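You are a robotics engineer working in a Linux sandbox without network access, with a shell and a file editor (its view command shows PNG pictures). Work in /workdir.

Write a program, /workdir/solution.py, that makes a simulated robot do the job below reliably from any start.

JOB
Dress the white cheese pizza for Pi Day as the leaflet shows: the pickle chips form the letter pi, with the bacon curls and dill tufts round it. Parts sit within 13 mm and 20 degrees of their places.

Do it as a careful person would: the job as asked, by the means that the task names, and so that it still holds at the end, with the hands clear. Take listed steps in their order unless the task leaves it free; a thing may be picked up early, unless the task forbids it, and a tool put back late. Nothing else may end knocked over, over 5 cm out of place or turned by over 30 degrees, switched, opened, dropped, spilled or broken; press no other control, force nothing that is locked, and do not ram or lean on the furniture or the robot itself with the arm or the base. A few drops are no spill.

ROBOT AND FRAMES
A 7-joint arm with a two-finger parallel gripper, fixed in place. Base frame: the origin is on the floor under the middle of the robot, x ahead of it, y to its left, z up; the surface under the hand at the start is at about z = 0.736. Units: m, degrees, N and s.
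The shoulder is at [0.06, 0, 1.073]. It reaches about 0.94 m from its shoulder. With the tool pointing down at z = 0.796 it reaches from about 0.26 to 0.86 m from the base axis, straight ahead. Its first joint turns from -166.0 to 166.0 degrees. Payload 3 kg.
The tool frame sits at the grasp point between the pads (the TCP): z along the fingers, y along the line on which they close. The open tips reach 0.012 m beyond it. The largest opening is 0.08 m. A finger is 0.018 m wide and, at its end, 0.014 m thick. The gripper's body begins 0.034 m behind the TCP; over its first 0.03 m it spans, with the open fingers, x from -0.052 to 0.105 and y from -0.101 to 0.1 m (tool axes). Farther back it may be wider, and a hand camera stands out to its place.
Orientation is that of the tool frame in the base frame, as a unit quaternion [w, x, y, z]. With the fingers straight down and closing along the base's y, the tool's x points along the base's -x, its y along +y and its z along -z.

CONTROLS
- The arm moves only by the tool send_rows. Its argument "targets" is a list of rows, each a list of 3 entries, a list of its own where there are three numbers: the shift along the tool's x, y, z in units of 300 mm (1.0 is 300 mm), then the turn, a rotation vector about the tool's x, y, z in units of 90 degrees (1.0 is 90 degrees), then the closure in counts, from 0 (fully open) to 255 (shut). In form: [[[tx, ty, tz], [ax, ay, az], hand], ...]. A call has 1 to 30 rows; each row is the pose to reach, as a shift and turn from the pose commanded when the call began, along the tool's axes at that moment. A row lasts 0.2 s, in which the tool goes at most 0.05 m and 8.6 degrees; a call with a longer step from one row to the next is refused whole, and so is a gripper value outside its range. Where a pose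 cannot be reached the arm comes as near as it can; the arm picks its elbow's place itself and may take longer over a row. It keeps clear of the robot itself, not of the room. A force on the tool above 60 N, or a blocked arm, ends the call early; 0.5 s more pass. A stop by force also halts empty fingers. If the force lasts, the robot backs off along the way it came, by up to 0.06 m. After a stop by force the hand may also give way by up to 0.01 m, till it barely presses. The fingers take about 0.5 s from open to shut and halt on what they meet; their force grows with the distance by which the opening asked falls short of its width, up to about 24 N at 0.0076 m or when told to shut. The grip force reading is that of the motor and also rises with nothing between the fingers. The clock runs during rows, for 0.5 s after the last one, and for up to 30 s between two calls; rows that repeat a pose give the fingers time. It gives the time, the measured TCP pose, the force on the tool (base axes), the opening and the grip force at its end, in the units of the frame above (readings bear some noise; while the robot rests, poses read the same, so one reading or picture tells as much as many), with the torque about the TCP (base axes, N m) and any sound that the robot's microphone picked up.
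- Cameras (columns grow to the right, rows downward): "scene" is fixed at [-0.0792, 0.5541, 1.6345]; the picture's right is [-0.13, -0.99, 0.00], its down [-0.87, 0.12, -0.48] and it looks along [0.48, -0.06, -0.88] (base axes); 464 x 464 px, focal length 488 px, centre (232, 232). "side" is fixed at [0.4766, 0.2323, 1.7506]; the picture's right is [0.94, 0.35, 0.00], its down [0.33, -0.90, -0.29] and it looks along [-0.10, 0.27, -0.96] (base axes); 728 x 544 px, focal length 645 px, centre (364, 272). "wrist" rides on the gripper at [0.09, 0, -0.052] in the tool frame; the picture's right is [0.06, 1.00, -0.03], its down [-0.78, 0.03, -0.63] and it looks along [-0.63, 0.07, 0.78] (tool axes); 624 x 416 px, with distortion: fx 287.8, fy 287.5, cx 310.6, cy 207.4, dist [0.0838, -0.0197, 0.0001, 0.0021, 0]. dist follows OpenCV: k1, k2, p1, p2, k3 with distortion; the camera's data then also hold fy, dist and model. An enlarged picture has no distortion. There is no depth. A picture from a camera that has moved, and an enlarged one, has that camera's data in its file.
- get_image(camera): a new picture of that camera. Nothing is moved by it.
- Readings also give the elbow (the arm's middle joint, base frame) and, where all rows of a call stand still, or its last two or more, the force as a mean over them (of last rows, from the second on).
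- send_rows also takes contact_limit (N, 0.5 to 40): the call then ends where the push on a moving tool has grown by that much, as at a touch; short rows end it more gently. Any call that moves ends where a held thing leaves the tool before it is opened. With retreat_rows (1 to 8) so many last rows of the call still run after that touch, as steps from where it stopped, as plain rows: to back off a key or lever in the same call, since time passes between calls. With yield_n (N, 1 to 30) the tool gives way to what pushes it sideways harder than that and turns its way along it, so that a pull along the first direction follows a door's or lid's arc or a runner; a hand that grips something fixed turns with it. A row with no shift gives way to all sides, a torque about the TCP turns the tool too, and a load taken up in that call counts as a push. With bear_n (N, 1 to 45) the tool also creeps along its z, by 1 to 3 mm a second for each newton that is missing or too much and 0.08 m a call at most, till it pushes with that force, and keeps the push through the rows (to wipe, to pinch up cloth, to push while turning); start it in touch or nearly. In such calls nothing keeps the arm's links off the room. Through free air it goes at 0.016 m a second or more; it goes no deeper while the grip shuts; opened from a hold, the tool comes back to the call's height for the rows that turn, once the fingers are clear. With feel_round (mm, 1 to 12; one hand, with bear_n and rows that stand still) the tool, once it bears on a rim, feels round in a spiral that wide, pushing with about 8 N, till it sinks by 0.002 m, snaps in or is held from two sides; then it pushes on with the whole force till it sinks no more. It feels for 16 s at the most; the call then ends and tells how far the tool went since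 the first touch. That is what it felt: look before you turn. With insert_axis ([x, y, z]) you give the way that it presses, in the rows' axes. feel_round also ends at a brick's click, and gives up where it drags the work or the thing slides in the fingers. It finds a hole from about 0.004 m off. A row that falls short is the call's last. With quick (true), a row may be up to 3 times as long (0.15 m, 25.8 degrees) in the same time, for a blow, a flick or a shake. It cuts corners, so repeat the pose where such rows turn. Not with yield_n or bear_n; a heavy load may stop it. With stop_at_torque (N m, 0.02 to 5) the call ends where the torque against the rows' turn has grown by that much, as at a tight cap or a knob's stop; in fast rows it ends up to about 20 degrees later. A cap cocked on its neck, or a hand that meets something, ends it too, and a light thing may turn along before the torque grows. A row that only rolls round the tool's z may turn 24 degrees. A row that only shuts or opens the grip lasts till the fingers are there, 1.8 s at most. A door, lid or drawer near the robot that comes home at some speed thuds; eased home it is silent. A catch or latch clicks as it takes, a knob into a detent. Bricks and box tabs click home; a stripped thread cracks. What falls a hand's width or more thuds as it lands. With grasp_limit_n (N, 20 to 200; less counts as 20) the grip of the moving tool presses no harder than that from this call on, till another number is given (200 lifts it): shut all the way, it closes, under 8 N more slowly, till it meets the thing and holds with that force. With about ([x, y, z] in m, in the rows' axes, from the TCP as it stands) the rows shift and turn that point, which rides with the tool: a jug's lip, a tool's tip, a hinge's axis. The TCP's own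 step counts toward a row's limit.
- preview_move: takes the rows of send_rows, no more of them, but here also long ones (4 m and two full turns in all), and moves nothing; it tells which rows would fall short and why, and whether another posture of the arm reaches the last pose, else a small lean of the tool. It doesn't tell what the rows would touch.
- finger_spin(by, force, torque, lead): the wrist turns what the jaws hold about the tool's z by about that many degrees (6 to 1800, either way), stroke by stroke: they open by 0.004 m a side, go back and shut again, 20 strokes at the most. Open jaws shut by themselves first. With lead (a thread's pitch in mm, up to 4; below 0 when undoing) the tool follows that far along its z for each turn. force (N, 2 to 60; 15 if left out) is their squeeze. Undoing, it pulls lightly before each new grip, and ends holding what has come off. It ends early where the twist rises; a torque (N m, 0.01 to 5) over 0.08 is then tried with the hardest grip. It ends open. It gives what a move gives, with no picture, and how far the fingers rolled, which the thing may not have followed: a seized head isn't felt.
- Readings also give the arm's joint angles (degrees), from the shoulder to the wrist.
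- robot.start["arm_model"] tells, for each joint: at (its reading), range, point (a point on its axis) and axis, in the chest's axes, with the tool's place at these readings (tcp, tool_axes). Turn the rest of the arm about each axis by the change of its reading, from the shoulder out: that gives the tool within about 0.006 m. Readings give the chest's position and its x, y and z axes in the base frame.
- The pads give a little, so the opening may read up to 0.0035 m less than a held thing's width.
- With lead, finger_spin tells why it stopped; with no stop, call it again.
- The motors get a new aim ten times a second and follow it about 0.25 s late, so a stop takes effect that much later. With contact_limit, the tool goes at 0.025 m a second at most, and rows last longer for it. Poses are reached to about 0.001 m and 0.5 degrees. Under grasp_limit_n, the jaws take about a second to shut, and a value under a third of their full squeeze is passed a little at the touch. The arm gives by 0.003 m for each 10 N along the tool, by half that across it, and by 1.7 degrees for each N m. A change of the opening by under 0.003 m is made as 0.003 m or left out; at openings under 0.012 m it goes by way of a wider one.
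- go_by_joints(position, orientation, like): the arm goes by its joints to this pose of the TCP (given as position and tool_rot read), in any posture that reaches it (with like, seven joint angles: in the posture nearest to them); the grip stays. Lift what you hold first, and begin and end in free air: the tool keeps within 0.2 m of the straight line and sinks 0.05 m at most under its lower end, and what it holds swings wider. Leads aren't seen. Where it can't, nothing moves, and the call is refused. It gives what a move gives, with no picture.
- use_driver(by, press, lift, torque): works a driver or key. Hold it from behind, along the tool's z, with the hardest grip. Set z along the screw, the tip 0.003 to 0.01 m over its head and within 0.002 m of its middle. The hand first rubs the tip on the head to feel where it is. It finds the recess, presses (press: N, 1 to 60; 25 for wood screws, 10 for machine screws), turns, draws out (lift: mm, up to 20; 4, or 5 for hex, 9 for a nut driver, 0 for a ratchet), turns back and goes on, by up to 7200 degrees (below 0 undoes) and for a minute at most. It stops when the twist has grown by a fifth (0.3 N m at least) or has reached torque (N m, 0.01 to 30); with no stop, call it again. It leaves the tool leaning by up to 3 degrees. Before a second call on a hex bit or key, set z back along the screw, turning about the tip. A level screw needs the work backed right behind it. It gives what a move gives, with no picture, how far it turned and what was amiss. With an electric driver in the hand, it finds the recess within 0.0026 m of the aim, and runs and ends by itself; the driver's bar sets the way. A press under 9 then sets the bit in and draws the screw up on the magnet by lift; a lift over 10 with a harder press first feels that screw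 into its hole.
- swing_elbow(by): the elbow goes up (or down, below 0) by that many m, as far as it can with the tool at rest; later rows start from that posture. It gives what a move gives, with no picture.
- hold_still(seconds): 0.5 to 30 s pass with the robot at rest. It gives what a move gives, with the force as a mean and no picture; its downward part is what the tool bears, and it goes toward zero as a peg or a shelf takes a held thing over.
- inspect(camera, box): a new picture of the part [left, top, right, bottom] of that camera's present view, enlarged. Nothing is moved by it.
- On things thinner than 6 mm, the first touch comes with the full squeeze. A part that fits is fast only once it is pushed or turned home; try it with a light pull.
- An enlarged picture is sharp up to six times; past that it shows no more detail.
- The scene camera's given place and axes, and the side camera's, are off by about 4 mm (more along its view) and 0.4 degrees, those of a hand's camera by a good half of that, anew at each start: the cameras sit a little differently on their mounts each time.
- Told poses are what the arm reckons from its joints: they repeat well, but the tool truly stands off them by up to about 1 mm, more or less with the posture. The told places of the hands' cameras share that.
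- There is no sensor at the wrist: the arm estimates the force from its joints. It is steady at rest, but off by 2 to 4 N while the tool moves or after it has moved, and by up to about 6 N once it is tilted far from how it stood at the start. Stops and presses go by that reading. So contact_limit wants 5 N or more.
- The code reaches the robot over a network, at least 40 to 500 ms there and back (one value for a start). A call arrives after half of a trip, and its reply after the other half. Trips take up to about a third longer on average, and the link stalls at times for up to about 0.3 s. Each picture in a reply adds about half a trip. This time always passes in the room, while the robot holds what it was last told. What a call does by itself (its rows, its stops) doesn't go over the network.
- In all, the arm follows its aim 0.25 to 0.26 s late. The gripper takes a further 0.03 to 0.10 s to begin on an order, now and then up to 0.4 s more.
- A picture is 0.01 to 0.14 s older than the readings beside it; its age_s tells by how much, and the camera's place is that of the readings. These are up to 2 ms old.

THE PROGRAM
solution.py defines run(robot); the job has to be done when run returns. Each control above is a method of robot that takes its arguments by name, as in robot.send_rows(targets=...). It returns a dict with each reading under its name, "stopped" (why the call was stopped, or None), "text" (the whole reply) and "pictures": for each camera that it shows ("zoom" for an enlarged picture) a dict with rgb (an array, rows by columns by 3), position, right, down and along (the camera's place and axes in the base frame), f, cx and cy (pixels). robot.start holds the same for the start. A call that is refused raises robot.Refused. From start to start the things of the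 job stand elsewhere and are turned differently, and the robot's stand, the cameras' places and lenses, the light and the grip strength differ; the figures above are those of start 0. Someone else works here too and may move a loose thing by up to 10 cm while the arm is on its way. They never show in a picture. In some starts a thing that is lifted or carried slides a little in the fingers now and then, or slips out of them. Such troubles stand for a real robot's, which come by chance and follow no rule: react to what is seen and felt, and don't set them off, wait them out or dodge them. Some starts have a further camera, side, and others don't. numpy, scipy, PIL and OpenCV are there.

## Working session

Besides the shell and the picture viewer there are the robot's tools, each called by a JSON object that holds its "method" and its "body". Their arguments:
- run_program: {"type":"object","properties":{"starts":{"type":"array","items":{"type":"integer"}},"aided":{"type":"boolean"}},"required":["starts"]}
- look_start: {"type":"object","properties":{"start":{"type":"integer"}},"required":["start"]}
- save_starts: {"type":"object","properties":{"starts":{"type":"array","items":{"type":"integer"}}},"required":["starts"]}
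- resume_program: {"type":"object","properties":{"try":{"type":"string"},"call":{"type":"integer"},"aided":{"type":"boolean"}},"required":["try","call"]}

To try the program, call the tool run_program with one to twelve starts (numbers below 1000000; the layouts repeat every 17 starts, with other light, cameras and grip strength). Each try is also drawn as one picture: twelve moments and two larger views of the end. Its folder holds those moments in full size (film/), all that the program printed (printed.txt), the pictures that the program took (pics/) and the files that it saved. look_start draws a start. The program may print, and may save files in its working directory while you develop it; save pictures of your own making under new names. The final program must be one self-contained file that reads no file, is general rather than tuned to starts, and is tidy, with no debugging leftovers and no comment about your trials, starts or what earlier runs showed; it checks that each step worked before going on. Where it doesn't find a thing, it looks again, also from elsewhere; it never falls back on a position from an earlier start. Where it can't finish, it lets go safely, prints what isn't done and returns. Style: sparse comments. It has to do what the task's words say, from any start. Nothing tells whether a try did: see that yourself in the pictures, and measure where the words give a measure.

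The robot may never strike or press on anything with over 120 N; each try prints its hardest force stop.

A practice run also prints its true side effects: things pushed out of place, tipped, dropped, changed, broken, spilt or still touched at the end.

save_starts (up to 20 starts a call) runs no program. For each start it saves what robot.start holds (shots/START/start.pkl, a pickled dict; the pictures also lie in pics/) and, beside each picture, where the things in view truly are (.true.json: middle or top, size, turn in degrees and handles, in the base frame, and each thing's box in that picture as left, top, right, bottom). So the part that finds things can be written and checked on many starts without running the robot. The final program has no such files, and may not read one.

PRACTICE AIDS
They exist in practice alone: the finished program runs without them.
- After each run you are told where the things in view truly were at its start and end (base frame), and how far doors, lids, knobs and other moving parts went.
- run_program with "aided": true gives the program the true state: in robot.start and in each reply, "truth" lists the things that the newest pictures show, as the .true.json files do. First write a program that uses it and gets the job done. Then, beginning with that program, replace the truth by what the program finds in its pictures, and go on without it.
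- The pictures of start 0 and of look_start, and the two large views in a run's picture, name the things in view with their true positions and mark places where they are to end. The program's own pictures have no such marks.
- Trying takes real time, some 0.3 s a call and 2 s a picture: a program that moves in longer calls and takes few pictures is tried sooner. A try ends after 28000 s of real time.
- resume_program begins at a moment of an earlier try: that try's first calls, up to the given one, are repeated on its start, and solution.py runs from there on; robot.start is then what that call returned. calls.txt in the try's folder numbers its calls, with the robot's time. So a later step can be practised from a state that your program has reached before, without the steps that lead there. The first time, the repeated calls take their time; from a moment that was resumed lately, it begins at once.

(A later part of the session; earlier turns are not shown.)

```bash
cd /workdir && cat src/a_core.py src/b_leaf.py src/d_plan.py src/e_pizza.py src/z_debug.py
```

```text
"""Dresses the pizza as the leaflet behind it shows.

Places on the table are complex numbers x + iy in the base frame; angles are in degrees.
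"""
from contextlib import suppress
from dataclasses import dataclass, replace
from itertools import product

import cv2
import numpy as np
from scipy import ndimage
from scipy.optimize import least_squares, linear_sum_assignment
from scipy.signal import fftconvolve
from scipy.spatial.transform import Rotation

CHIP, CURL, TUFT = 'pickle chip', 'bacon curl', 'dill tuft'
KINDS = (CHIP, CURL, TUFT)
HEIGHT_PER_RADIUS = {CHIP: .66, CURL: 1.16, TUFT: .95}
SYMMETRY = {CHIP: 180, CURL: 360, TUFT: 360}
TABLE = .736
SHOULDER = np.array([.06, 0, 1.073])
UP = np.array([0, 0, 1.])
DEGREES = np.arange(360)


class Trouble(Exception):
    pass


def spin(degrees):
    return np.exp(1j * np.radians(degrees))


def wrap(degrees, period=360):
    return (degrees + period / 2) % period - period / 2


def point(xy, z=0.):
    return np.stack(np.broadcast_arrays(np.real(xy), np.imag(xy), z), -1)


def level(points):
    return points[..., 0] + 1j * points[..., 1]


def bearing(xy):
    return np.angle(xy - level(SHOULDER), deg=True)


def grid(half, step):
    line = np.arange(-round(half / step), round(half / step) + 1) * step
    return line + 1j * line[:, None]


def polar(radii):
    return np.multiply.outer(spin(DEGREES), radii)


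def remap(image, pixels, outside=0):
    maps = pixels.real.astype(np.float32), pixels.imag.astype(np.float32)
    return cv2.remap(image, *maps, cv2.INTER_LINEAR, borderValue=(outside,) * 3)


def blur(image, sigma):
    return cv2.GaussianBlur(np.asarray(image, np.float32), (0, 0), sigma)


def smooth(image, sigma):
    """A blur that does not spread NaN."""
    known = np.isfinite(image)
    return np.where(known, blur(np.nan_to_num(image), sigma) / (blur(known, sigma) + 1e-6), np.float32(np.nan))


def disc(radius):
    return (abs(grid(radius, 1)) <= radius).astype(np.uint8)


def opened(mask, radius):
    return cv2.morphologyEx(mask.astype(np.uint8), cv2.MORPH_OPEN, disc(radius)) > 0


def blobs(mask, smallest, largest=np.inf):
    count, labels, stats, _ = cv2.connectedComponentsWithStats(mask.astype(np.uint8))
    return [labels == i for i in range(1, count) if smallest <= stats[i, cv2.CC_STAT_AREA] <= largest]


def peaks(image, apart, least):
    """Indices of an image's local maxima, the highest first."""
    tops = (image == ndimage.maximum_filter(image, 2 * apart + 1)) & (image > least)
    found = []
    for index in sorted(zip(*np.nonzero(tops)), key=lambda i: -image[i]):
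        if all(abs(np.subtract(index, other)).max() > apart for other in found):
            found.append(index)
    return found


def tones(rgb):
    """Logarithmic brightness, red against green and green against blue."""
    r, g, b = np.moveaxis(np.log(rgb + 4), -1, 0)
    return (r + g + b) / 3, r - g, g - b


def gradient(image):
    return (cv2.Sobel(image, -1, 1, 0) + 1j * cv2.Sobel(image, -1, 0, 1)) / 8


def edges(rgb, sigma, span):
    """Edge strength against that nearby, with the normal's angle doubled."""
    light, red, yellow = tones(blur(rgb, sigma))
    field = np.nan_to_num(sum(gradient(tone) ** 2 for tone in (light, 2 * red, yellow)))
    field /= np.sqrt(abs(field) + 1e-9)
    return field / (blur(abs(field), span) + .01)


class View:
    """A picture with its camera."""

    def __init__(self, picture):
        self.rgb = np.asarray(picture['rgb'], np.float32)
        self.eye = np.array(picture['position'], float)
        self.axes = np.stack([picture[k] for k in ('right', 'down', 'along')], 1)
        self.focal = picture['f']
        self.centre = np.array([picture['cx'], picture['cy']]) - .5
        self.mount = np.zeros(6)

    def project(self, points):
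        turn = Rotation.from_rotvec(self.mount[3:]).as_matrix()
        local = ((points - self.eye) @ self.axes - self.mount[:3]) @ turn
        return local[..., :2] / np.maximum(local[..., 2:], 1e-3) * self.focal + self.centre

    def hit(self, pixel, z):
        """Where the ray through a pixel meets the height z."""
        eye = self.eye + self.axes @ self.mount[:3]
        ray = self.axes @ Rotation.from_rotvec(self.mount[3:]).apply(np.append((pixel - self.centre) / self.focal, 1))
        return complex(level(eye + ray * (z - eye[2]) / ray[2]))

    def sample(self, points):
        """Colours at a 2D array of points; NaN outside the picture."""
        pixels = self.project(points).astype(np.float32)
        rows, columns = pixels.shape[0] // 2, pixels.shape[1] // 2
        stride = np.linalg.norm(pixels[rows, columns] - pixels[rows - 1, columns - 1])
        source = blur(self.rgb, stride / 4) if 2 < stride < 30 else self.rgb
        return cv2.remap(source, pixels, None, cv2.INTER_LINEAR, borderValue=(np.nan,) * 3)

    def slant(self, spot):
        """How far a point seems to move outward for each metre that it rises."""
        return level(spot - self.eye) / (self.eye[2] - spot[..., 2])


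@dataclass
class Page:
    """The leaflet's plane, from its lower left corner."""
    corner: np.ndarray
    right: np.ndarray
    up: np.ndarray
    size: complex

    def at(self, spots):
        return self.corner + np.multiply.outer(np.real(spots), self.right) + np.multiply.outer(np.imag(spots), self.up)

    def share(self, across, up):
        return complex(across * self.size.real, up * self.size.imag)

    def distance(self, points):
        offset = points - self.corner
        nearest = np.clip(offset @ self.right, 0, self.size.real) + 1j * np.clip(offset @ self.up, 0, self.size.imag)
        return np.linalg.norm(points - self.at(nearest), axis=-1)


def find_page(view, pizza, table):
    """The bright rectangle that stands on the table nearest to the pizza."""
    def page(v):
        along = np.exp(1j * v[2])
        return Page(np.array([v[0], v[1], table]), point(along), point(1j * along * np.sin(v[3]), np.cos(v[3])), v[4] + 1j * v[5])

    def corners(v):
        return view.project(page(v).at(np.array([0, v[4], v[4] + 1j * v[5], 1j * v[5]])))

    behind = pizza + (.2 + .2j) * spin(bearing(pizza))
    guess = [behind.real, behind.imag, np.radians(bearing(pizza) - 90), .5, .4, .28]
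    expected = corners(guess) - corners(guess).mean(0)
    blue = blur(view.rgb[..., 2], .8)
    found = []
    for threshold in np.percentile(blue, 98) * np.arange(.4, .99, .03):
        for contour in cv2.findContours(opened(blue > threshold, 1).astype(np.uint8), cv2.RETR_EXTERNAL, cv2.CHAIN_APPROX_NONE)[0]:
            quad = cv2.approxPolyDP(cv2.convexHull(contour), 6, True)[:, 0]
            area = cv2.contourArea(contour)
            if len(quad) != 4 or area < .03 * blue.size or abs(area / cv2.contourArea(quad) - 1) > .04:
                continue
            quad = quad[linear_sum_assignment(-expected @ (quad - quad.mean(0)).T)[1]]
            rim = contour[:, 0].astype(np.float32)
            sides = []
            for a, b in zip(level(quad), np.roll(level(quad), -1)):
                along = (level(rim) - a) / (b - a)
                near = rim[(abs(along.imag * abs(b - a)) < 6) & (abs(along.real - .5) < .52)]
                dx, dy, x, y = cv2.fitLine(near, cv2.DIST_L1, 0, .01, .01)[:, 0]
                sides.append(np.cross([x, y, 1.], [dx, dy, 0.]))
            meets = np.cross(np.roll(sides, 1, 0), sides)
            fit = least_squares(lambda v: (corners(v) - meets[:, :2] / meets[:, 2:]).ravel(), guess)
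            sheet = page(fit.x)
            if fit.cost < 8 and abs(fit.x[3]) < 1 and sheet.distance(point(pizza, table)) < .35:
                sharpness = abs(gradient(blue))[contour[:, 0, 1], contour[:, 0, 0]].mean()
                found.append((sharpness * area / (2 + fit.cost), sheet))
    return max(found, key=lambda item: item[0])[1] if found else None


PLAN_PANEL = (.82, .21)
STEP_ICONS = ((.623, .854), (.946, .854), (.303, .41))
NOTCH_PAST_END = 7


def read_order(view, page):
    """The kinds in the order of the icons on the leaflet's steps."""
    colours = [view.sample(page.at(page.share(*icon) + grid(.005, .001))).mean((0, 1)) for icon in STEP_ICONS]
    curl = tones(np.array(colours))[1].argmax()
    chip = max(set(range(3)) - {curl}, key=lambda i: colours[i][1])
    return [CURL if i == curl else CHIP if i == chip else TUFT for i in range(3)]


class Plan:
    """The drawing "from above": the crust's outline and the places, in pizza radii."""

    def __init__(self, view, page):
        self.view, self.page = view, page
        self.centre, self.scale = page.share(*PLAN_PANEL), page.size.real / 8
        spots = grid(1.3, .01)
        yellow = blur(np.nan_to_num(tones(self.colours(spots))[2]), 1.5)
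        paper, dough = np.median(yellow[abs(abs(spots) - 1.2) < .05]), np.median(yellow[abs(spots) < .8])
        drawn = ndimage.binary_fill_holes(yellow > .6 * paper + .4 * dough)
        discs = [b for b in blobs(opened(drawn, 10), 2e4, 4.5e4) if b[len(b) // 2, len(b) // 2]]
        if not discs:
            raise Trouble('no plan was found on the leaflet')
        self.centre += self.scale * spots[discs[0]].mean()
        self.scale *= .01 * np.sqrt(discs[0].sum() / np.pi)

        rays = polar(np.linspace(.93, 1.07, 100))
        rise = ndimage.gaussian_filter(self.colours(rays)[..., 2], (.5, 3), order=(0, 1), mode=('wrap', 'nearest'))
        rim = ndimage.median_filter(abs(rays[0])[np.nan_to_num(rise).argmax(1)], 3, mode='wrap')
        self.outline = ndimage.gaussian_filter1d(rim / rim.mean(), .7, mode='wrap')
        self.scale *= rim.mean()
        self.places = self.read_places()
        if {p.kind for p in self.places} != set(KINDS):
            raise Trouble('the plan on the leaflet could not be read')
        self.ridges = sum(map(ridge_evidence, self.glyphs(CHIP))).argmax()
        rims = {kind: np.mean([fringe(glyph, (-1, 0, 0)) for glyph in self.glyphs(kind)], 0) for kind in (CURL, TUFT)}
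        self.notch = np.fft.irfft(1j * rims[CURL], 360).argmin() - NOTCH_PAST_END
        self.fringe = rims[TUFT]

    def colours(self, spots):
        return self.view.sample(self.page.at(self.centre + self.scale * spots))

    def read_places(self):
        step = .003
        spots = grid(.8, step)
        rgb = blur(np.nan_to_num(self.colours(spots)), 1)
        dough = np.median(rgb[abs(spots) < .8], 0)
        yellow = tones(rgb / dough * 150)[2]
        ink = ndimage.binary_fill_holes(rgb[..., 0] < .75 * dough[0]) & (abs(spots) < .8)
        depth = blur(ndimage.distance_transform_edt(ink), 1) * step
        places, cores = [], {}
        for peak in peaks(depth, 20, .045):
            reach = abs(spots - spots[peak]) / depth[peak]
            green = np.median(yellow[reach < .7]) > .05
            body = ink & (reach < (1.06 if green else 1.45))
            places.append(Part(CHIP, spots[body].mean(), 0, step * np.sqrt(body.sum() / np.pi)))
            if not green:
                cores[places[-1]] = rgb[abs(reach - .4) < .1].mean() / rgb[abs(reach - .7) < .12].mean()
        # Both dark glyphs are rings; the tuft's has the paler core.
        for place, core in cores.items():
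            place.kind = TUFT if 2 * core > min(cores.values()) + max(cores.values()) else CURL
        return places

    def glyphs(self, kind):
        return [lambda spots, p=p: self.colours(p.xy + p.radius * spots) for p in self.places if p.kind == kind]

    def turn_evidence(self, kind, colours):
        """How well a part fits its glyph and the glyph's mirror image, for each degree of turn."""
        if kind == CHIP:
            return np.outer([1, 0], np.roll(ridge_evidence(colours), -self.ridges))
        if kind == CURL:
            return np.roll([coil_evidence(colours), coil_evidence(lambda spots: colours(spots.conj()))], -self.notch, 1)
        return np.fft.irfft(fringe(colours, (-.3, -1, .8)) * [self.fringe.conj(), self.fringe], 360) * 180


@dataclass
class Pizza:
    """z is the height of the cheese."""
    xy: complex
    z: float
    radius: float = .14
    turn: float = 0.

    def at(self, spots):
        return self.xy + self.radius * spin(self.turn) * spots

    def within(self, xy):
        return (xy - self.xy) / (self.radius * spin(self.turn))


def find_pizza(view, z):
    """The middle of the best pale disc in a brown ring, and its score."""
    step = .005
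    spots = grid(1, step)
    _, red, yellow = tones(view.sample(point(spots, z)))
    slope = np.nan_to_num(gradient(blur(red + yellow, 1)))
    slope /= abs(slope) + .02
    normals = spin(np.arange(48) * 7.5)
    votes = [np.maximum((slope / n).real - 1.5 * abs((slope / n).imag), 0) for n in normals]
    score = np.max([sum(np.roll(v, (-round(r * n.imag), -round(r * n.real)), (0, 1)) for v, n in zip(votes, normals))
                    for r in np.arange(.093, .135, step) / step], 0) / len(normals)
    return spots.flat[score.argmax()], score.max()


def fit_pizza(view, pizza, outline):
    """Lays the leaflet's crust outline on a view from above; gives the pizza and its lead over other turns."""
    step, growth = .0007, .004
    spots = grid(.19, step)
    field = edges(view.sample(point(pizza.xy + spots, pizza.z)), 1, 4)
    field = np.dstack([field.real, field.imag]).astype(np.float32)
    radii = .115 * np.exp(growth * np.arange(96))
    rays = (polar(radii) - spots[0, 0]) / step
    curve = outline * spin(DEGREES)
    normals = np.angle((np.roll(curve, -1) - np.roll(curve, 1)) / (1j * curve))
    offsets = wrap(np.arange(96), 96) - np.log(outline)[:, None] / growth
    pattern = np.fft.fft2(np.maximum(1 - abs(offsets), 0) * np.exp(2j * normals)[:, None]).conj()
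    # Only the crust's waves count, so that the plate's round rim does not.
    pattern *= 1 - np.exp(-(wrap(DEGREES)[:, None] / 4) ** 2)

    def scores(shift):
        seen = level(remap(field, rays + shift / step)) * spin(-2 * DEGREES)[:, None]
        return np.fft.ifft2(np.fft.fft2(seen) * pattern).real[:, 12:-12]

    shift = 0
    for half, pitch in ((.012, .0012), (.0012, .0003)):
        shift = max((shift + grid(half, pitch)).flat, key=lambda s: scores(s).max())
    score = scores(shift)
    turn, size = np.unravel_index(score.argmax(), score.shape)
    lead = score.max() / score[abs(wrap(DEGREES - turn)) > 8].max()
    return Pizza(pizza.xy + shift, pizza.z, radii[size + 12], float(turn)), lead


def freckles(view, spots, z):
    """The browned specks of the cheese, free of light and shade."""
    _, red, yellow = tones(view.sample(point(spots, z)))
    step = abs(spots[0, 1] - spots[0, 0])
    detail = np.nan_to_num(smooth(red + yellow, .0008 / step) - smooth(red + yellow, .004 / step))
    return np.clip(detail, -.1, .1)


def cheese_height(first, second, pizza):
    """The height at which two views of the cheese agree, and how well."""
    spots = pizza.xy + grid(.055, .0007)
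    heights = pizza.z + np.arange(-.012, .012, .0003)
    fits = [np.corrcoef(freckles(first, spots, z).flat, freckles(second, spots, z).flat)[0, 1] for z in heights]
    return heights[np.argmax(fits)], max(fits)


# ---- development wrapper ----
import pickle, sys, time, traceback
_run = run
_LOG = []
_F = open('trace.txt', 'w')
def _fmt(v):
    if isinstance(v, Part): return f"<{v.kind.split()[1]} {v.xy.real:.4f},{v.xy.imag:.4f} z{v.z:.4f} t{None if v.turn is None else round(float(v.turn))}>"
    if isinstance(v, Way): return f'{_fmt(v.goal)} c{v.cost:.1f} y{v.pick_yaw:.0f}>{v.place_yaw:.0f} tilt{v.tilt} drop{v.drop*1e3:.0f}'
    if isinstance(v, Pizza): return f"<pizza {v.xy.real:.4f},{v.xy.imag:.4f} z{v.z:.4f} R{v.radius:.4f} t{v.turn}>"
    if isinstance(v, View): return f"V{getattr(v, 'n', '')}"
    if isinstance(v, (tuple, list)): return '(' + ' '.join(map(_fmt, v[:5])) + ')'
    if isinstance(v, (float, complex, np.number, np.ndarray)): return np.array2string(np.round(v, 4), suppress_small=True)
    if isinstance(v, (Job, Arm)): return ''
    return str(v)[:40]
def _say(*a): print(*a, file=_F, flush=True)
def _trace(owner, name, enter=False):
    f = getattr(owner, name)
    def g(*a, **k):
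        s = ' '.join(map(_fmt, a))
        if enter: _say(f"> {name} {s} @{a[0].arm.reply['clock']:.0f}s")
        r = f(*a, **k)
        _say(f'  {name} {"" if enter else s} -> {_fmt(r)}' + (f' {_fmt(a[0].pizza)}' if name.startswith('measure') else '') + (f' parts {[sum(p.kind == q for p in a[0].parts) for q in KINDS]} unknown {sum(p.turn is None for p in a[0].parts)} boards {len(a[0].boards)} mount {_fmt(a[0].arm.mount)}' if name == 'survey' else ''))
        return r
    setattr(owner, name, g)
for _n in ('carry', 'examine', 'review', 'put_back', 'let_go'): _trace(Job, _n, True)
for _n in ('find_pizza', 'measure_pizza', 'measure_cheese', 'survey', 'pick', 'pizza_stayed', 'in_hand', 'is_free', 'spot_is_free'):
    if hasattr(Job, _n): _trace(Job, _n)
_trace(Arm, 'touch')
_look = Arm.look
def _look2(self, points=None):
    v = _look(self, points); v.n = len(_LOG)
    fr = sys._getframe(1)
    while fr.f_code.co_name.startswith('look'): fr = fr.f_back
    loc = {k: dict(vars(x)) for k, x in fr.f_locals.items() if isinstance(x, Part)}
    _LOG.append(dict(where=fr.f_code.co_name, rgb=v.rgb.astype(np.uint8), eye=v.eye, axes=v.axes, focal=v.focal, centre=v.centre, pose=self.pose, hand=self.hand, loc=loc, truth=self.robot.truth, held=bool(_JOB[0].held), width=self.reply['width'], force=self.reply['grip_force']))
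    return v
Arm.look = _look2
_locate = locate
def locate(view, part, reach):
    r = _locate(view, part, reach); w = sys._getframe(1).f_code.co_name
    if w not in ('sight', 'fit_mount', 'turn_of', '<genexpr>'): _say(f'    locate[{w}] V{view.n}{' hang' * bool(part.z > .79)} fit {r[1]:.2f} off {(r[0].xy - part.xy) * 1e3:.1f}')
    return r
_JOB = []
_init = Job.__init__
def _init2(self, robot):
    _JOB.append(self); _init(self, robot)
Job.__init__ = _init2
class _Robot:
    def __init__(self, robot):
        self.r = robot; self.start = robot.start; self.Refused = robot.Refused; self.truth = None; self.n = 0
    def __getattr__(self, name):
        def call(**k):
            self.n += 1
            try: r = getattr(self.r, name)(**k)
            except self.Refused as e:
                _say('    REFUSED', name, e); raise
            if 'truth' in r and r.get('pictures'): self.truth = r['truth']
            if name in ('send_rows', 'go_by_joints'):
                who = sys._getframe(2).f_code.co_name
                odd = [l for l in r['text'].split('\n') if l.split(':')[0] not in ('clock', 'position', 'tool_rot', 'contact_force', 'mean force', 'torque', 'width', 'grip_force', 'joint angles', 'elbow', 'chest position', 'chest axes', "joints allow a turn about the tool's z of")]
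                if r['stopped'] or odd or who == 'set_hand' or name != 'send_rows' or np.linalg.norm(r['contact_force']) > 8:
                    _say(f"    #{self.n} {who} w{r['width']*1e3:.1f}/{80*(1-_JOB[0].arm.hand/255):.1f} f{r['grip_force']} F{np.round(r['contact_force'])} q{np.round(r['joint angles']).astype(int)}", 'ODD' * bool(odd), str(odd)[:150] * bool(odd))
            return r
        return call
def run(robot):
    t0 = time.time()
    try: _run(_Robot(robot))
    finally:
        j = _JOB[0]
        end = dict(mount=j.arm.mount, board_z=j.board_z, pizza=vars(j.pizza), parts=[vars(p) for p in j.parts], places=[vars(j.place(d)) for d in j.steps], boards=[vars(b) for b in j.boards])
        if 'truth' in robot.start: end['truth'] = robot.get_image(camera='scene')['truth']; end['truth0'] = robot.start['truth']
        pickle.dump((_LOG, end), open('log.pkl', 'wb'))
        _say(f'real {time.time() - t0:.0f}s cpu {time.process_time():.0f}s')
```

```bash
cd /workdir && ls; ls tries 2>/dev/null | tail -20; cat ed.py tr.py show.py crop.py xb.py build.py
```

```text
base_x.py
base_y.py
build.py
cheese.pkl
chips.pkl
collect.py
crop.py
dd.txt
ed.py
grips.py
mounts.pkl
pics
pizzas.pkl
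plans.pkl
prof.npy
runs
shots
show.py
sol.py
solution.py
src
src_017
start0
t1.py
t10.py
t11.py
t12.py
t13.py
t14.py
t15.py
t16.py
t17.py
t18.py
t19.py
t2.py
t3.py
t4.py
t5.py
t6.py
t7.py
t8.py
t9.py
t_coarse.py
t_dill.py
t_outline.py
t_outline2.py
tops.pkl
tr.py
util.py
v
x1.py
x2.py
x3.py
x3a.py
x_grip.py
x_grip2.py
x_head.py
x_ref.py
xb.py
def sub(path, old, new):
    s=open(path).read(); assert s.count(old)==1,(path,old[:60],s.count(old)); open(path,'w').write(s.replace(old,new))
def between(path, a, b, new):
    s=open(path).read(); i=s.index(a); j=s.index(b,i) if b else len(s); open(path,'w').write(s[:i]+new+s[j:])
CORE,LEAF,PARTS,PLAN,PIZZA,A,G,Z=['/workdir/src/'+n+'.py' for n in 'a_core b_leaf c_parts d_plan e_pizza f_arm g_job z_debug'.split()]
import sys,glob,re
# compact trace: one line per top-level action
for f in sorted(glob.glob(f'/workdir/runs/*{sys.argv[1]}/trace.txt'))[-1:]:
    out=[]
    for l in open(f):
        l=l.rstrip()
        if l.startswith('> carry'):
            m=re.match(r'> carry\s+<(\w+) ([\d.-]+),([\d.-]+) z[\d.]+ t(\S+)> <\w+ ([\d.-]+),([\d.-]+) z([\d.]+) t\S+> (.*)',l)
            out.append(f"C {m[1]} {m[2][1:5]},{m[3][1:5]} t{m[4]} > {m[5][1:5]},{m[6][1:5]} "+m[8].replace(' tilt0','').replace(' drop0','')); continue
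        if l.startswith('>'): out.append(re.sub(r'0(\.\d\d\d)\d',r'\1',re.sub(r' z[\d.]+','',l[2:]))); continue
        if not out: out.append('')
        m=re.match(r'\s+locate\[\S+\] V(\d+)( hang)? fit (\S+) off (\S+)',l)
        if m: out[-1]+=f" {'h' if m[2] else 'V'+m[1]+':'}{m[3].lstrip('0')}/{abs(complex(m[4])):.0f}"; continue
        m=re.match(r'\s+#(\d+) (\S+) w(\S+)/(\S+) f(\S+) F(\[.*?\]) q(\[.*?\])(.*)',l)
        if m:
            why='LEFT' if 'left the tool' in l else 'TOUCH' if 'force on the tool changed' in l else m[8][:90] if 'ODD' in l else ''
            if m[2]=='set_hand' and not why:
                if float(m[5])>.35 or float(m[3])<float(m[4])-9: out[-1]+=f" f{m[5]}"
            else: out[-1]+=f" #{m[1]}{m[2]}:{why}"+(m[6] if not why and m[2] in('go','feel') else '')
            continue
        if re.match(r'\s+(pick|pizza_stayed|carry|examine) .*-> True',l) or '-> None' in l and not 'survey' in l: continue
        m=re.match(r'\s+(\w+) .*-> False',l)
        if m: out[-1]+=f' {m[1].upper()}-NO'; continue
        out[-1]+=' '+re.sub(r' mount .*|-> |None ','',' '.join(l.split()))
    a=int(sys.argv[2]) if len(sys.argv)>2 else 0; b=int(sys.argv[3]) if len(sys.argv)>3 else None
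    print('\n'.join(o[:330] for o in out[a:b]))
import sys,pickle,glob,cv2,numpy as np
from util import sheet
def load(run):
    f=sorted(glob.glob(f'/workdir/runs/*{run}/log.pkl'))[-1]
    return pickle.load(open(f,'rb'))
def view(l,mount):
    import sol
    v=sol.View.__new__(sol.View); v.rgb=l['rgb'].astype(np.float32); v.eye=l['eye']; v.axes=l['axes']; v.focal=l['focal']; v.centre=l['centre']; v.mount=np.array(mount); return v
if __name__=='__main__':
    L,end=load(sys.argv[1]); idx=[int(a) for a in sys.argv[2].split(',')]
    W=int(sys.argv[3]) if len(sys.argv)>3 else 420
    ims=[]
    for i in idx:
        im=L[i]["rgb"]; im=(255*np.clip(im/np.percentile(im,99),0,1)**.6).astype(np.uint8) if len(sys.argv)>5 else im; s=W/max(im.shape[:2]); ims.append(cv2.resize(im,None,fx=s,fy=s,interpolation=cv2.INTER_AREA))
    sheet(ims,min(len(ims),int(sys.argv[4]) if len(sys.argv)>4 else 3),'/workdir/v/show.png',[f"{i} {L[i]['where']}" for i in idx])
import sys,numpy as np,cv2
from show import load,view
from util import sheet
from sol import *
def norm(im): 
    im=np.nan_to_num(im); return 255*np.clip(im/np.percentile(im,97),0,1)**.65
def held(l,m,n=200):
    v=view(l,m); A=attitude(*l['pose'][3:]); c=v.project(l['pose'][:3]+A[:,2]*.008); s=v.focal*.026/.11
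    g=grid(1,2/n); return norm(remap(blur(v.rgb,.6),complex(*c)+s*g))
def top(l,m,key='part',n=200,k=2.2):
    v=view(l,m); p=Part(**l['loc'][key]); p=locate(v,p,.008)[0]
    return norm(v.sample(point(p.xy+p.radius*k*grid(1,2/n).conj(),p.z+p.height*.8)))
if __name__=='__main__':
    ims=[];lab=[]
    for a in sys.argv[1:]:
        if '_' in a: L,e=load(a); continue
        f=held if a[0]=='h' else top
        for i in map(int,a[1:].split(',')): ims.append(f(L[i],e['mount'])); lab.append(i)
    sheet(ims,min(6,len(ims)),'/workdir/v/show.png',lab)
# xb.py RUN body.py : experiment = program + debug wrapper + restored state + body(job, robot)
import sys,os,numpy as np
from show import load
os.system('python build.py debug')
L,e=load(sys.argv[1]); p=e['pizza']
s=open('solution.py').read()+f'''
def restore(robot):
    r0 = dict(robot.hold_still(seconds=.5)); r0['pictures'] = robot.get_image(camera='wrist')['pictures']; robot.start = r0
    j = Job(robot); j.arm.mount[:] = {list(map(float,e['mount']))}; j.board_z = {float(e['board_z'])}
    j.pizza = Pizza({complex(p['xy'])}, {float(p['z'])}, {float(p['radius'])}, {float(p['turn'])})
    j.arm.rise(.9); j.read_leaflet(); j.measure_pizza(); j.survey(); j.steps = j.sequence(list(KINDS))
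    return j
def _run(robot): body(restore(robot), robot)
'''+open(sys.argv[2]).read()
open('solution.py','w').write(s)
import glob,sys
s=''.join(open(f).read() for f in sorted(glob.glob('/workdir/src/[a-y]_*.py')))
open('/workdir/sol.py','w').write(s)
if len(sys.argv)>1:
    open('/workdir/solution.py','w').write(s+(open('/workdir/src/z_debug.py').read() if sys.argv[1]=='debug' else ''))
```

```bash
cd /workdir && ls runs | tail -20; ls runs/*033*35* ; python tr.py 033_start35 2>/dev/null | head -70
```

```text
026_start33
027_start33
028_start33
029_start33
030_start33
031_start33
032_start19
032_start33
033_start34
033_start35
033_start37
033_start38
033_start39
033_start40
034_start40
035_start40
036_start40
037_start40
038_start33
039_start40
calls.txt
film
film.png
log.pkl
pics
printed.txt
solution.py
trace.txt
 #1find_pizza: find_pizza <pizza 0.4700,0.5200 z0.7650 R0.1400 t0.0> measure_pizza V4 <pizza 0.4662,0.5094 z0.7650 R0.1456 t263.0> survey parts [13, 3, 3] unknown 19 boards 2 #27feel:TOUCH #29feel:TOUCH touch 0.3113+0.7251j 0.7605 0.7543 measure_pizza V16 <pizza 0.4641,0.5076 z0.7746 R0.1433 t264.0> REFUSED go_by_joints it found
C chip .250,.597 t149 > .491,.586 c0.5 y142>77 @92s V20:.77/1 f2.7 V21:.17/10 V23:.56/1
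C chip .204,.627 t100 > .513,.560 c2.7 y119>103 @123s V24:.76/0 f1.0 V25:.12/12 V27:.71/1
C chip .161,.658 t160 > .398,.454 c2.9 y119>43 @150s V28:.76/1 f0.8 V29:.07/11 V31:.74/1
C chip .280,.642 t106 > .411,.481 c1.0 y97>75 @177s V32:.78/1 f1.3 V33:.09/8 V35:.66/1
C chip .121,.691 t48 > .420,.549 c0.3 y139>175 @202s V36:.73/1 f1.0 V37:.08/6 V39:.82/0
C chip .238,.671 t140 > .448,.539 c1.0 y225>169 @229s V40:.82/1 f1.0 V41:.18/10 V43:.76/0
C chip .194,.702 t162 > .509,.531 c1.1 y161>83 @254s V44:.78/0 V45:.16/10 V47:.60/2
C chip .313,.684 t45 > .506,.503 c0.8 y48>87 @283s V48:.73/1 f1.8 V49:.10/7 V51:.65/1
C chip .152,.736 t166 > .478,.534 c1.2 y77>175 @308s V52:.79/1 f3.4 V53:.10/12 V55:.60/2
C chip .271,.716 t149 > .503,.473 c0.8 y152>87 @336s V56:.81/0 f1.2 V57:.14/10 V59:.59/2
C chip .226,.745 t144 > .473,.479 c0.7 y59>-1 @362s V60:.76/1 f1.2 V61:.09/12 V63:.66/1
examine  <chip .344,.727 tNone> @388s #199stand_back: V66:.92/1
C chip .345,.726 t16 > .442,.482 c0.7 y107>175 @404s V67:.77/0 f3.8 V68:.08/11 V70:.61/1
C chip .183,.778 t79 > .500,.442 c0.3 y79>84 @431s V71:.71/1 f0.4 V72:.09/6 V74:.63/0
review  @459s measure_pizza V76 <pizza 0.4639,0.5079 z0.7746 R0.1433 t264.0> survey parts [13, 3, 3] unknown 6 boards 2
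examine  <curl .597,.250 tNone> @482s V83:.86/1
C curl .597,.249 t332 > .434,.431 c2.0 y167>99 @486s V84:.84/3 f5.1 V85:.05/12 V87:.82/0
examine  <curl .636,.250 tNone> @512s V88:.85/2
C curl .637,.248 t299 > .543,.499 c0.3 y49>14 @515s V89:.85/2 #269set_hand:LEFT V90:.72/2 PICK-NO CARRY-NO
review  @531s measure_pizza V92 <pizza 0.4641,0.5076 z0.7746 R0.1433 t264.0> survey parts [13, 3, 3] unknown 5 boards 2
examine  <curl .435,.430 t264> @555s V99:.86/0
examine  <curl .635,.250 tNone> @559s V100:.76/3 V101:.77/1 V102:.77/0
C curl .637,.249 t125 > .544,.498 c0.9 y21>160 @570s V103:.75/1 V104:.74/1 PICK-NO CARRY-NO
review  @586s measure_pizza V106 <pizza 0.4638,0.5076 z0.7746 R0.1433 t264.0> survey parts [13, 3, 3] unknown 5 boards 2
examine  <curl .435,.430 t264> @611s V113:.86/0
examine  <curl .637,.249 tNone> @615s V114:.77/2 V115:.78/0 V116:.77/0
C curl .637,.248 t120 > .543,.498 c0.9 y17>161 @626s V117:.75/1 V118:.75/0 PICK-NO CARRY-NO
review  @642s measure_pizza V120 <pizza 0.4638,0.5073 z0.7746 R0.1433 t264.0> survey parts [13, 3, 3] unknown 5 boards 2
examine  <curl .435,.430 t264> @666s V127:.86/0
examine  <curl .637,.249 tNone> @670s V128:.77/2 V129:.77/0 V130:.77/1 V131:.78/0
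C curl .638,.249 t136 > .543,.498 c0.8 y33>161 @685s V132:.73/2 V133:.73/0 PICK-NO CARRY-NO
review  @701s measure_pizza V135 <pizza 0.4641,0.5073 z0.7746 R0.1433 t264.0> survey parts [13, 3, 3] unknown 5 boards 2
examine  <curl .435,.430 t264> @725s V142:.86/0
examine  <curl .637,.249 tNone> @729s V143:.77/2 V144:.77/0 V145:.77/1
C curl .637,.248 t130 > .544,.498 c0.8 y25>159 @740s V146:.73/1 #384set_hand:LEFT f15.4 V147:.11/8 V149:.69/1
examine  <curl .705,.317 tNone> @771s V150:.87/2 V151:.86/0
C curl .703,.316 t167 > .436,.578 c0.7 y-16>81 @777s V152:.85/1 f16.0 V153:.19/12 V155:.74/1
review  @808s measure_pizza V157 <pizza 0.4641,0.5076 z0.7746 R0.1433 t264.0> survey parts [13, 3, 3] unknown 3 boards 2
examine  <curl .435,.430 t264> @832s V164:.86/1
examine  <curl .545,.498 t264> @837s V165:.69/1 V166:.66/1 V167:.66/1
examine  <curl .435,.577 t264> @847s V168:.84/1
examine  <tuft .626,.186 tNone> @850s V169:.88/2
C tuft .625,.185 t150 > .533,.458 c3.6 y16>130 drop4 @854s V170:.87/1 f5.9 V171:.06/12 PIZZA_STAYED-NO
put_back  @875s CARRY-NO
review  @888s measure_pizza V174 <pizza 0.4638,0.5073 z0.7746 R0.1433 t264.0> survey parts [13, 3, 3] unknown 2 boards 2
examine  <curl .435,.430 t264> @912s V181:.86/0
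examine  <curl .545,.498 t272> @917s V182:.69/1 V183:.66/0 V184:.66/1
examine  <curl .435,.577 t264> @926s V185:.84/2
C tuft .626,.186 t150 > .533,.458 c3.5 y16>130 drop4 @929s V186:.88/1 f3.4 V187:.09/10 PIZZA_STAYED-NO
put_back  @952s CARRY-NO
review  @965s measure_pizza V190 <pizza 0.4644,0.5073 z0.7746 R0.1433 t264.0> survey parts [13, 3, 3] unknown 2 boards 2
examine  <curl .435,.430 t264> @989s V197:.86/0
examine  <curl .545,.498 t266> @993s V198:.69/2 V199:.66/0 V200:.67/1
examine  <curl .435,.577 t264> @1003s V201:.84/2
C tuft .626,.186 t150 > .534,.458 c3.5 y16>130 drop4 @1006s V202:.87/2 f6.7 V203:.08/9 PIZZA_STAYED-NO
put_back  @1029s CARRY-NO
review  @1042s measure_pizza V206 <pizza 0.4641,0.5070 z0.7746 R0.1433 t264.0> survey parts [13, 3, 3] unknown 2 boards 2
examine  <curl .435,.430 t265> @1068s V213:.86/0
examine  <curl .545,.498 t268> @1072s V214:.68/2 V215:.66/0 V216:.67/1
examine  <curl .435,.577 t265> @1081s V217:.84/2
C tuft .625,.185 t150 > .533,.458 c3.3 y16>130 drop4 @1084s V218:.88/1 f5.3 V219:.14/12 PIZZA_STAYED-NO
put_back  @1107s CARRY-NO
review  @1120s measure_pizza V222 <pizza 0.4638,0.5076 z0.7746 R0.1433 t264.0> survey parts [13, 3, 3] unknown 2 boards 2
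examine  <curl .435,.430 t265> @1144s V229:.86/1
examine  <curl .545,.499 t266> @1148s V230:.69/1 V231:.66/0 V232:.67/1
examine  <curl .435,.577 t264> @1157s V233:.84/2
C tuft .625,.185 t150 > .533,.458 c3.6 y16>130 drop4 @1160s V234:.88/2 f3.6 V235:.10/12 PIZZA_STAYED-NO
put_back  @1182s CARRY-NO
review  @1196s measure_pizza V238 <pizza 0.4641,0.5073 z0.7746 R0.1433 t264.0> survey parts [13, 3, 3] unknown 2 boards 2
```

View /workdir/runs/033_start38/film.png

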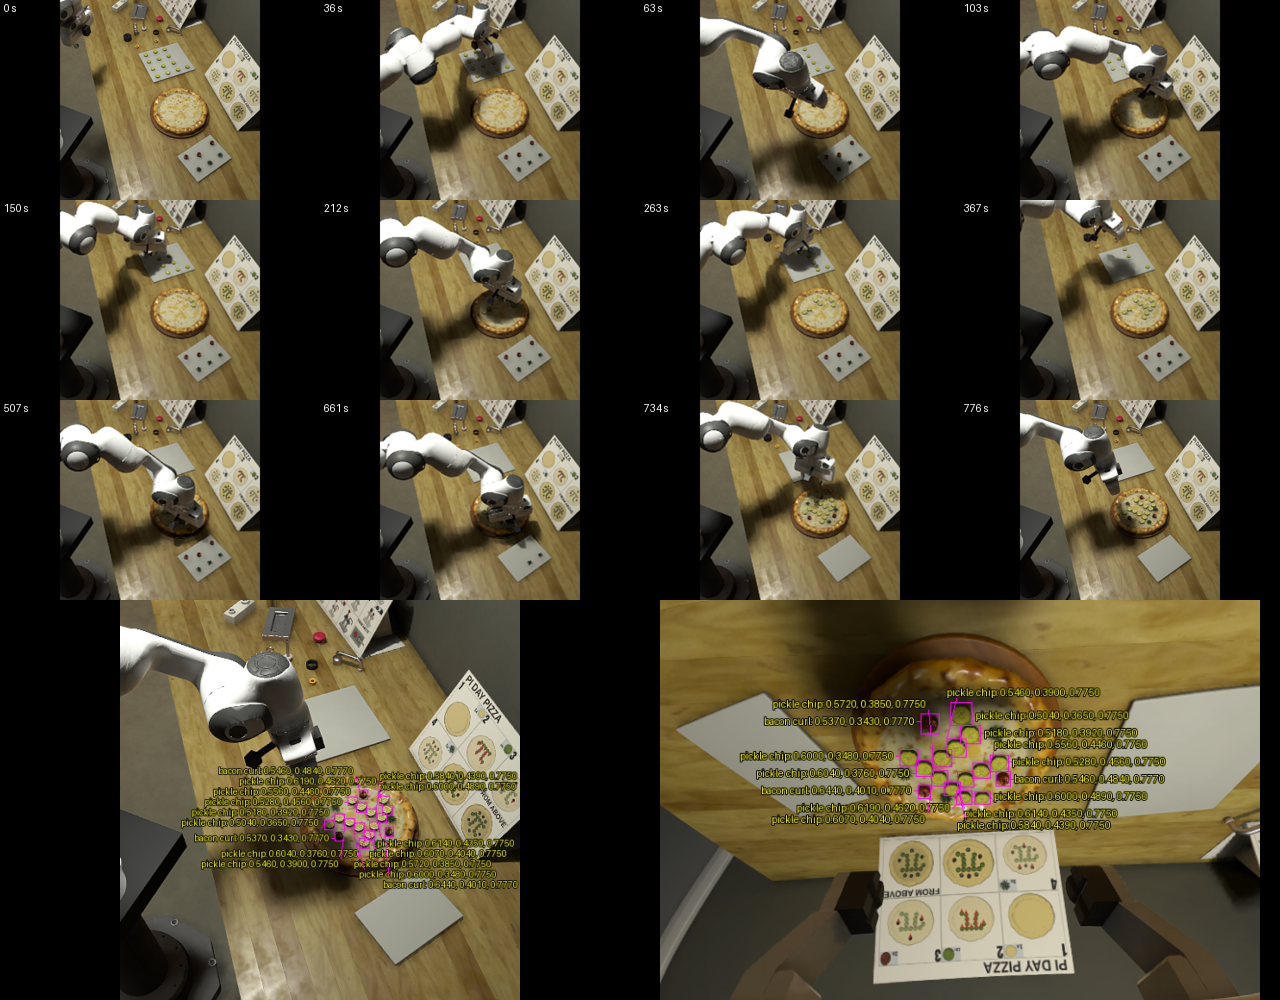

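```bash
cd /workdir && python tr.py 033_start35 70 110; python tr.py 033_start37 14 70
```

```text
examine  <curl .435,.430 t264> @1219s V245:.87/0
examine  <curl .546,.498 t271> @1223s V246:.69/1 V247:.65/0 V248:.67/1
examine  <curl .435,.577 t265> @1233s V249:.84/2
C tuft .625,.186 t150 > .533,.458 c3.5 y16>130 drop4 @1236s V250:.88/2 f5.1 V251:.08/11 PIZZA_STAYED-NO
put_back  @1259s CARRY-NO
review  @1272s measure_pizza V254 <pizza 0.4641,0.5076 z0.7746 R0.1433 t264.0> survey parts [13, 3, 3] unknown 2 boards 2
examine  <curl .435,.430 t265> @1296s V261:.86/1
examine  <curl .546,.499 t268> @1300s V262:.69/1 V263:.66/0 V264:.67/1
examine  <curl .435,.577 t265> @1310s V265:.84/1
C tuft .624,.185 t150 > .538,.540 c5.5 y16>130 drop4 @1313s V266:.89/0 f3.5 V267:.11/12 V269:.82/3
examine  <tuft .540,.542 tNone> @1344s V270:.89/0
examine  <tuft .683,.214 tNone> @1346s V271:.89/2
C tuft .681,.213 t102 > .384,.517 c2.0 y-27>135 @1350s V272:.88/1 f3.9 V273:.09/5 #686go:LEFT V275:.22/8 CARRY-NO
review  @1382s measure_pizza V277 <pizza 0.4638,0.5076 z0.7746 R0.1433 t264.0> survey parts [13, 3, 2] unknown 1 boards 2
examine  <curl .435,.430 t265> @1417s V290:.86/0
examine  <curl .545,.499 t275> @1421s V291:.66/2 V292:.66/0 V293:.67/1
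examine  <curl .435,.577 t264> @1431s V294:.84/2
examine  <tuft .541,.542 t265> @1434s V295:.87/0
examine  <tuft .740,.249 tNone> @1436s V296:.89/3
C tuft .739,.248 t320 > .384,.517 c1.7 y190>134 @1440s V297:.88/2 f2.9 V298:.11/12 V300:.85/1
examine  <tuft .384,.518 tNone> @1465s V301:.88/1
review  @1468s measure_pizza V303 <pizza 0.4641,0.5076 z0.7746 R0.1433 t264.0> survey parts [13, 3, 2] unknown 0 boards 2
examine  <curl .435,.430 t264> @1504s V316:.87/0
examine  <curl .545,.499 t267> @1508s V317:.64/2 V318:.66/1 V319:.67/1
examine  <curl .435,.577 t265> @1517s V320:.84/2
examine  <tuft .384,.518 t270> @1520s V321:.89/1
examine  <tuft .541,.542 t265> @1522s V322:.85/0
review  @1525s measure_pizza V324 <pizza 0.4638,0.5073 z0.7746 R0.1433 t264.0> survey parts [13, 3, 2] unknown 0 boards 2
examine  <curl .435,.430 t264> @1560s V337:.86/0
examine  <curl .545,.499 t269> @1565s V338:.65/2 V339:.65/1 V340:.66/1
examine  <curl .435,.577 t265> @1574s V341:.84/2
examine  <tuft .384,.519 t271> @1577s V342:.89/1
examine  <tuft .541,.542 t265> @1580s V343:.86/0
review  @1582s measure_pizza V345 <pizza 0.4638,0.5073 z0.7746 R0.1433 t264.0> survey parts [13, 3, 2] unknown 0 boards 2 #833stand_back:
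examine  <curl .435,.430 t265> @1623s V358:.87/1
examine  <curl .545,.499 t273> @1627s V359:.67/1 V360:.65/1 V361:.67/1
examine  <curl .435,.577 t264> @1636s V362:.84/2
examine  <tuft .384,.519 t271> @1639s V363:.89/1
examine  <tuft .541,.542 t264> @1642s V364:.86/0
review  @1644s measure_pizza V366 <pizza 0.4636,0.5076 z0.7746 R0.1433 t264.0> survey parts [13, 3, 2] unknown 0 boards 2 #870stand_back:
review  @419s measure_pizza V74 <pizza 0.5309,0.4606 z0.7737 R0.1422 t332.0> survey parts [13, 3, 3] unknown 8 boards 2
C chip .284,.766 t138 > .512,.484 c2.6 y48>62 tilt7 @442s V81:.68/0 f1.8 V82:.05/12 V84:.34/1
examine  <chip .414,.730 tNone> @471s V87:.88/2
C chip .417,.731 t10 > .560,.458 c4.0 y102>64 tilt13 @482s V88:.75/1 f1.7 V89:.16/12 V91:.56/1
C chip .240,.807 t72 > .729,.345 c10.0 y231>181 tilt-18 @508s V92:.66/1 f2.1 V93:.18/9 V95:.74/1
C chip .728,.345 t22 > .546,.431 c1.3 y117>67 @539s V96:.66/0 #273feel:TOUCH f1.8 V97:.05/11 V99:.47/1
review  @568s measure_pizza V101 <pizza 0.5306,0.4606 z0.7737 R0.1422 t332.0> survey parts [13, 3, 3] unknown 6 boards 2
examine  <curl .705,.277 tNone> @591s V108:.85/3
C curl .704,.274 t205 > .589,.409 c2.7 y45>172 @595s V109:.85/1 f2.8 V110:.07/12 V112:.78/1
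examine  <curl .736,.304 tNone> @622s V113:.86/3
C curl .734,.302 t3 > .454,.461 c0.5 y170>139 @625s V114:.83/2 f3.3 V115:.07/12 V117:.65/2
examine  <curl .765,.369 tNone> @650s V118:.86/2
C curl .765,.367 t269 > .568,.530 c2.4 y161>224 tilt-7 @654s V119:.82/1 f3.1 V120:.11/5 V122:.77/1
review  @679s measure_pizza V124 <pizza 0.5309,0.4606 z0.7737 R0.1422 t332.0> survey parts [13, 3, 3] unknown 3 boards 2 #357stand_back:
examine  <curl .591,.409 t332> @706s V131:.86/1
examine  <curl .569,.531 t332> @710s V132:.82/2
examine  <curl .456,.460 t-28> @714s V133:.80/2
examine  <tuft .751,.239 tNone> @716s V134:.89/4
C tuft .748,.237 t177 > .604,.503 c5.3 y45>200 drop4 @720s V135:.87/0 f2.7 V136:.74/12 PICK-NO CARRY-NO
review  @735s measure_pizza V138 <pizza 0.5309,0.4606 z0.7737 R0.1422 t332.0> survey parts [13, 3, 3] unknown 3 boards 2
examine  <curl .591,.409 t330> @759s V145:.86/2
examine  <curl .569,.531 t332> @763s V146:.82/2
examine  <curl .456,.460 t332> @766s V147:.81/1
examine  <tuft .759,.258 tNone> @769s V148:.84/8 V149:.87/2 V150:.86/2
C tuft .753,.255 tNone > .685,.269 c0.0 y66>69 @780s V151:.78/6 V152:.79/12 PICK-NO CARRY-NO
review  @796s measure_pizza V154 <pizza 0.5309,0.4606 z0.7737 R0.1422 t332.0> survey parts [13, 3, 3] unknown 3 boards 2
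examine  <curl .591,.409 t330> @819s V161:.86/1
examine  <curl .568,.531 t331> @823s V162:.82/2
examine  <curl .456,.460 t332> @826s V163:.81/1
examine  <tuft .746,.265 tNone> @829s V164:.88/4
C tuft .743,.262 t241 > .604,.503 c5.0 y107>198 drop4 @833s V165:.88/1 f6.2 V166:.08/11 PIZZA_STAYED-NO
put_back  @851s CARRY-NO
review  @863s measure_pizza V169 <pizza 0.5306,0.4609 z0.7737 R0.1422 t332.0> survey parts [13, 3, 3] unknown 2 boards 2
examine  <curl .591,.409 t330> @886s V176:.86/1
examine  <curl .569,.531 t331> @890s V177:.82/2
examine  <curl .456,.460 t332> @894s V178:.79/1
C tuft .742,.263 t241 > .605,.506 c5.0 y107>198 drop4 @896s V179:.88/0 f6.6 V180:.07/11 PIZZA_STAYED-NO
put_back  @915s CARRY-NO
review  @927s measure_pizza V183 <pizza 0.5309,0.4609 z0.7737 R0.1422 t332.0> survey parts [13, 3, 3] unknown 2 boards 2
examine  <curl .591,.409 t331> @950s V190:.86/1
examine  <curl .456,.460 t332> @954s V191:.83/1
examine  <curl .569,.531 t331> @957s V192:.80/2
C tuft .742,.263 t241 > .605,.506 c5.0 y107>198 drop4 @960s V193:.88/1 f5.6 V194:.07/12 PIZZA_STAYED-NO
put_back  @978s CARRY-NO
review  @990s measure_pizza V197 <pizza 0.5309,0.4606 z0.7737 R0.1422 t332.0> survey parts [13, 3, 3] unknown 2 boards 2
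examine  <curl .591,.409 t331> @1013s V204:.86/1
examine  <curl .456,.460 t331> @1017s V205:.83/2
examine  <curl .569,.531 t331> @1020s V206:.81/2
C tuft .742,.262 t241 > .605,.506 c5.0 y107>198 drop4 @1023s V207:.87/1 f6.4 V208:.07/12 PIZZA_STAYED-NO
put_back  @1043s CARRY-NO
review  @1055s measure_pizza V211 <pizza 0.5306,0.4609 z0.7737 R0.1422 t332.0> survey parts [13, 3, 3] unknown 2 boards 2 #553stand_back:
examine  <curl .591,.409 t330> @1082s V218:.86/1
examine  <curl .569,.531 t332> @1086s V219:.82/3
examine  <curl .456,.460 t332> @1089s V220:.80/1
C tuft .742,.262 t241 > .529,.541 c5.5 y107>198 drop4 @1092s V221:.88/2 f19.1 V222:.07/12 V224:.73/12
examine  <tuft .517,.543 tNone> @1118s V225:.83/2 V226:.83/1 V227:.84/1
```

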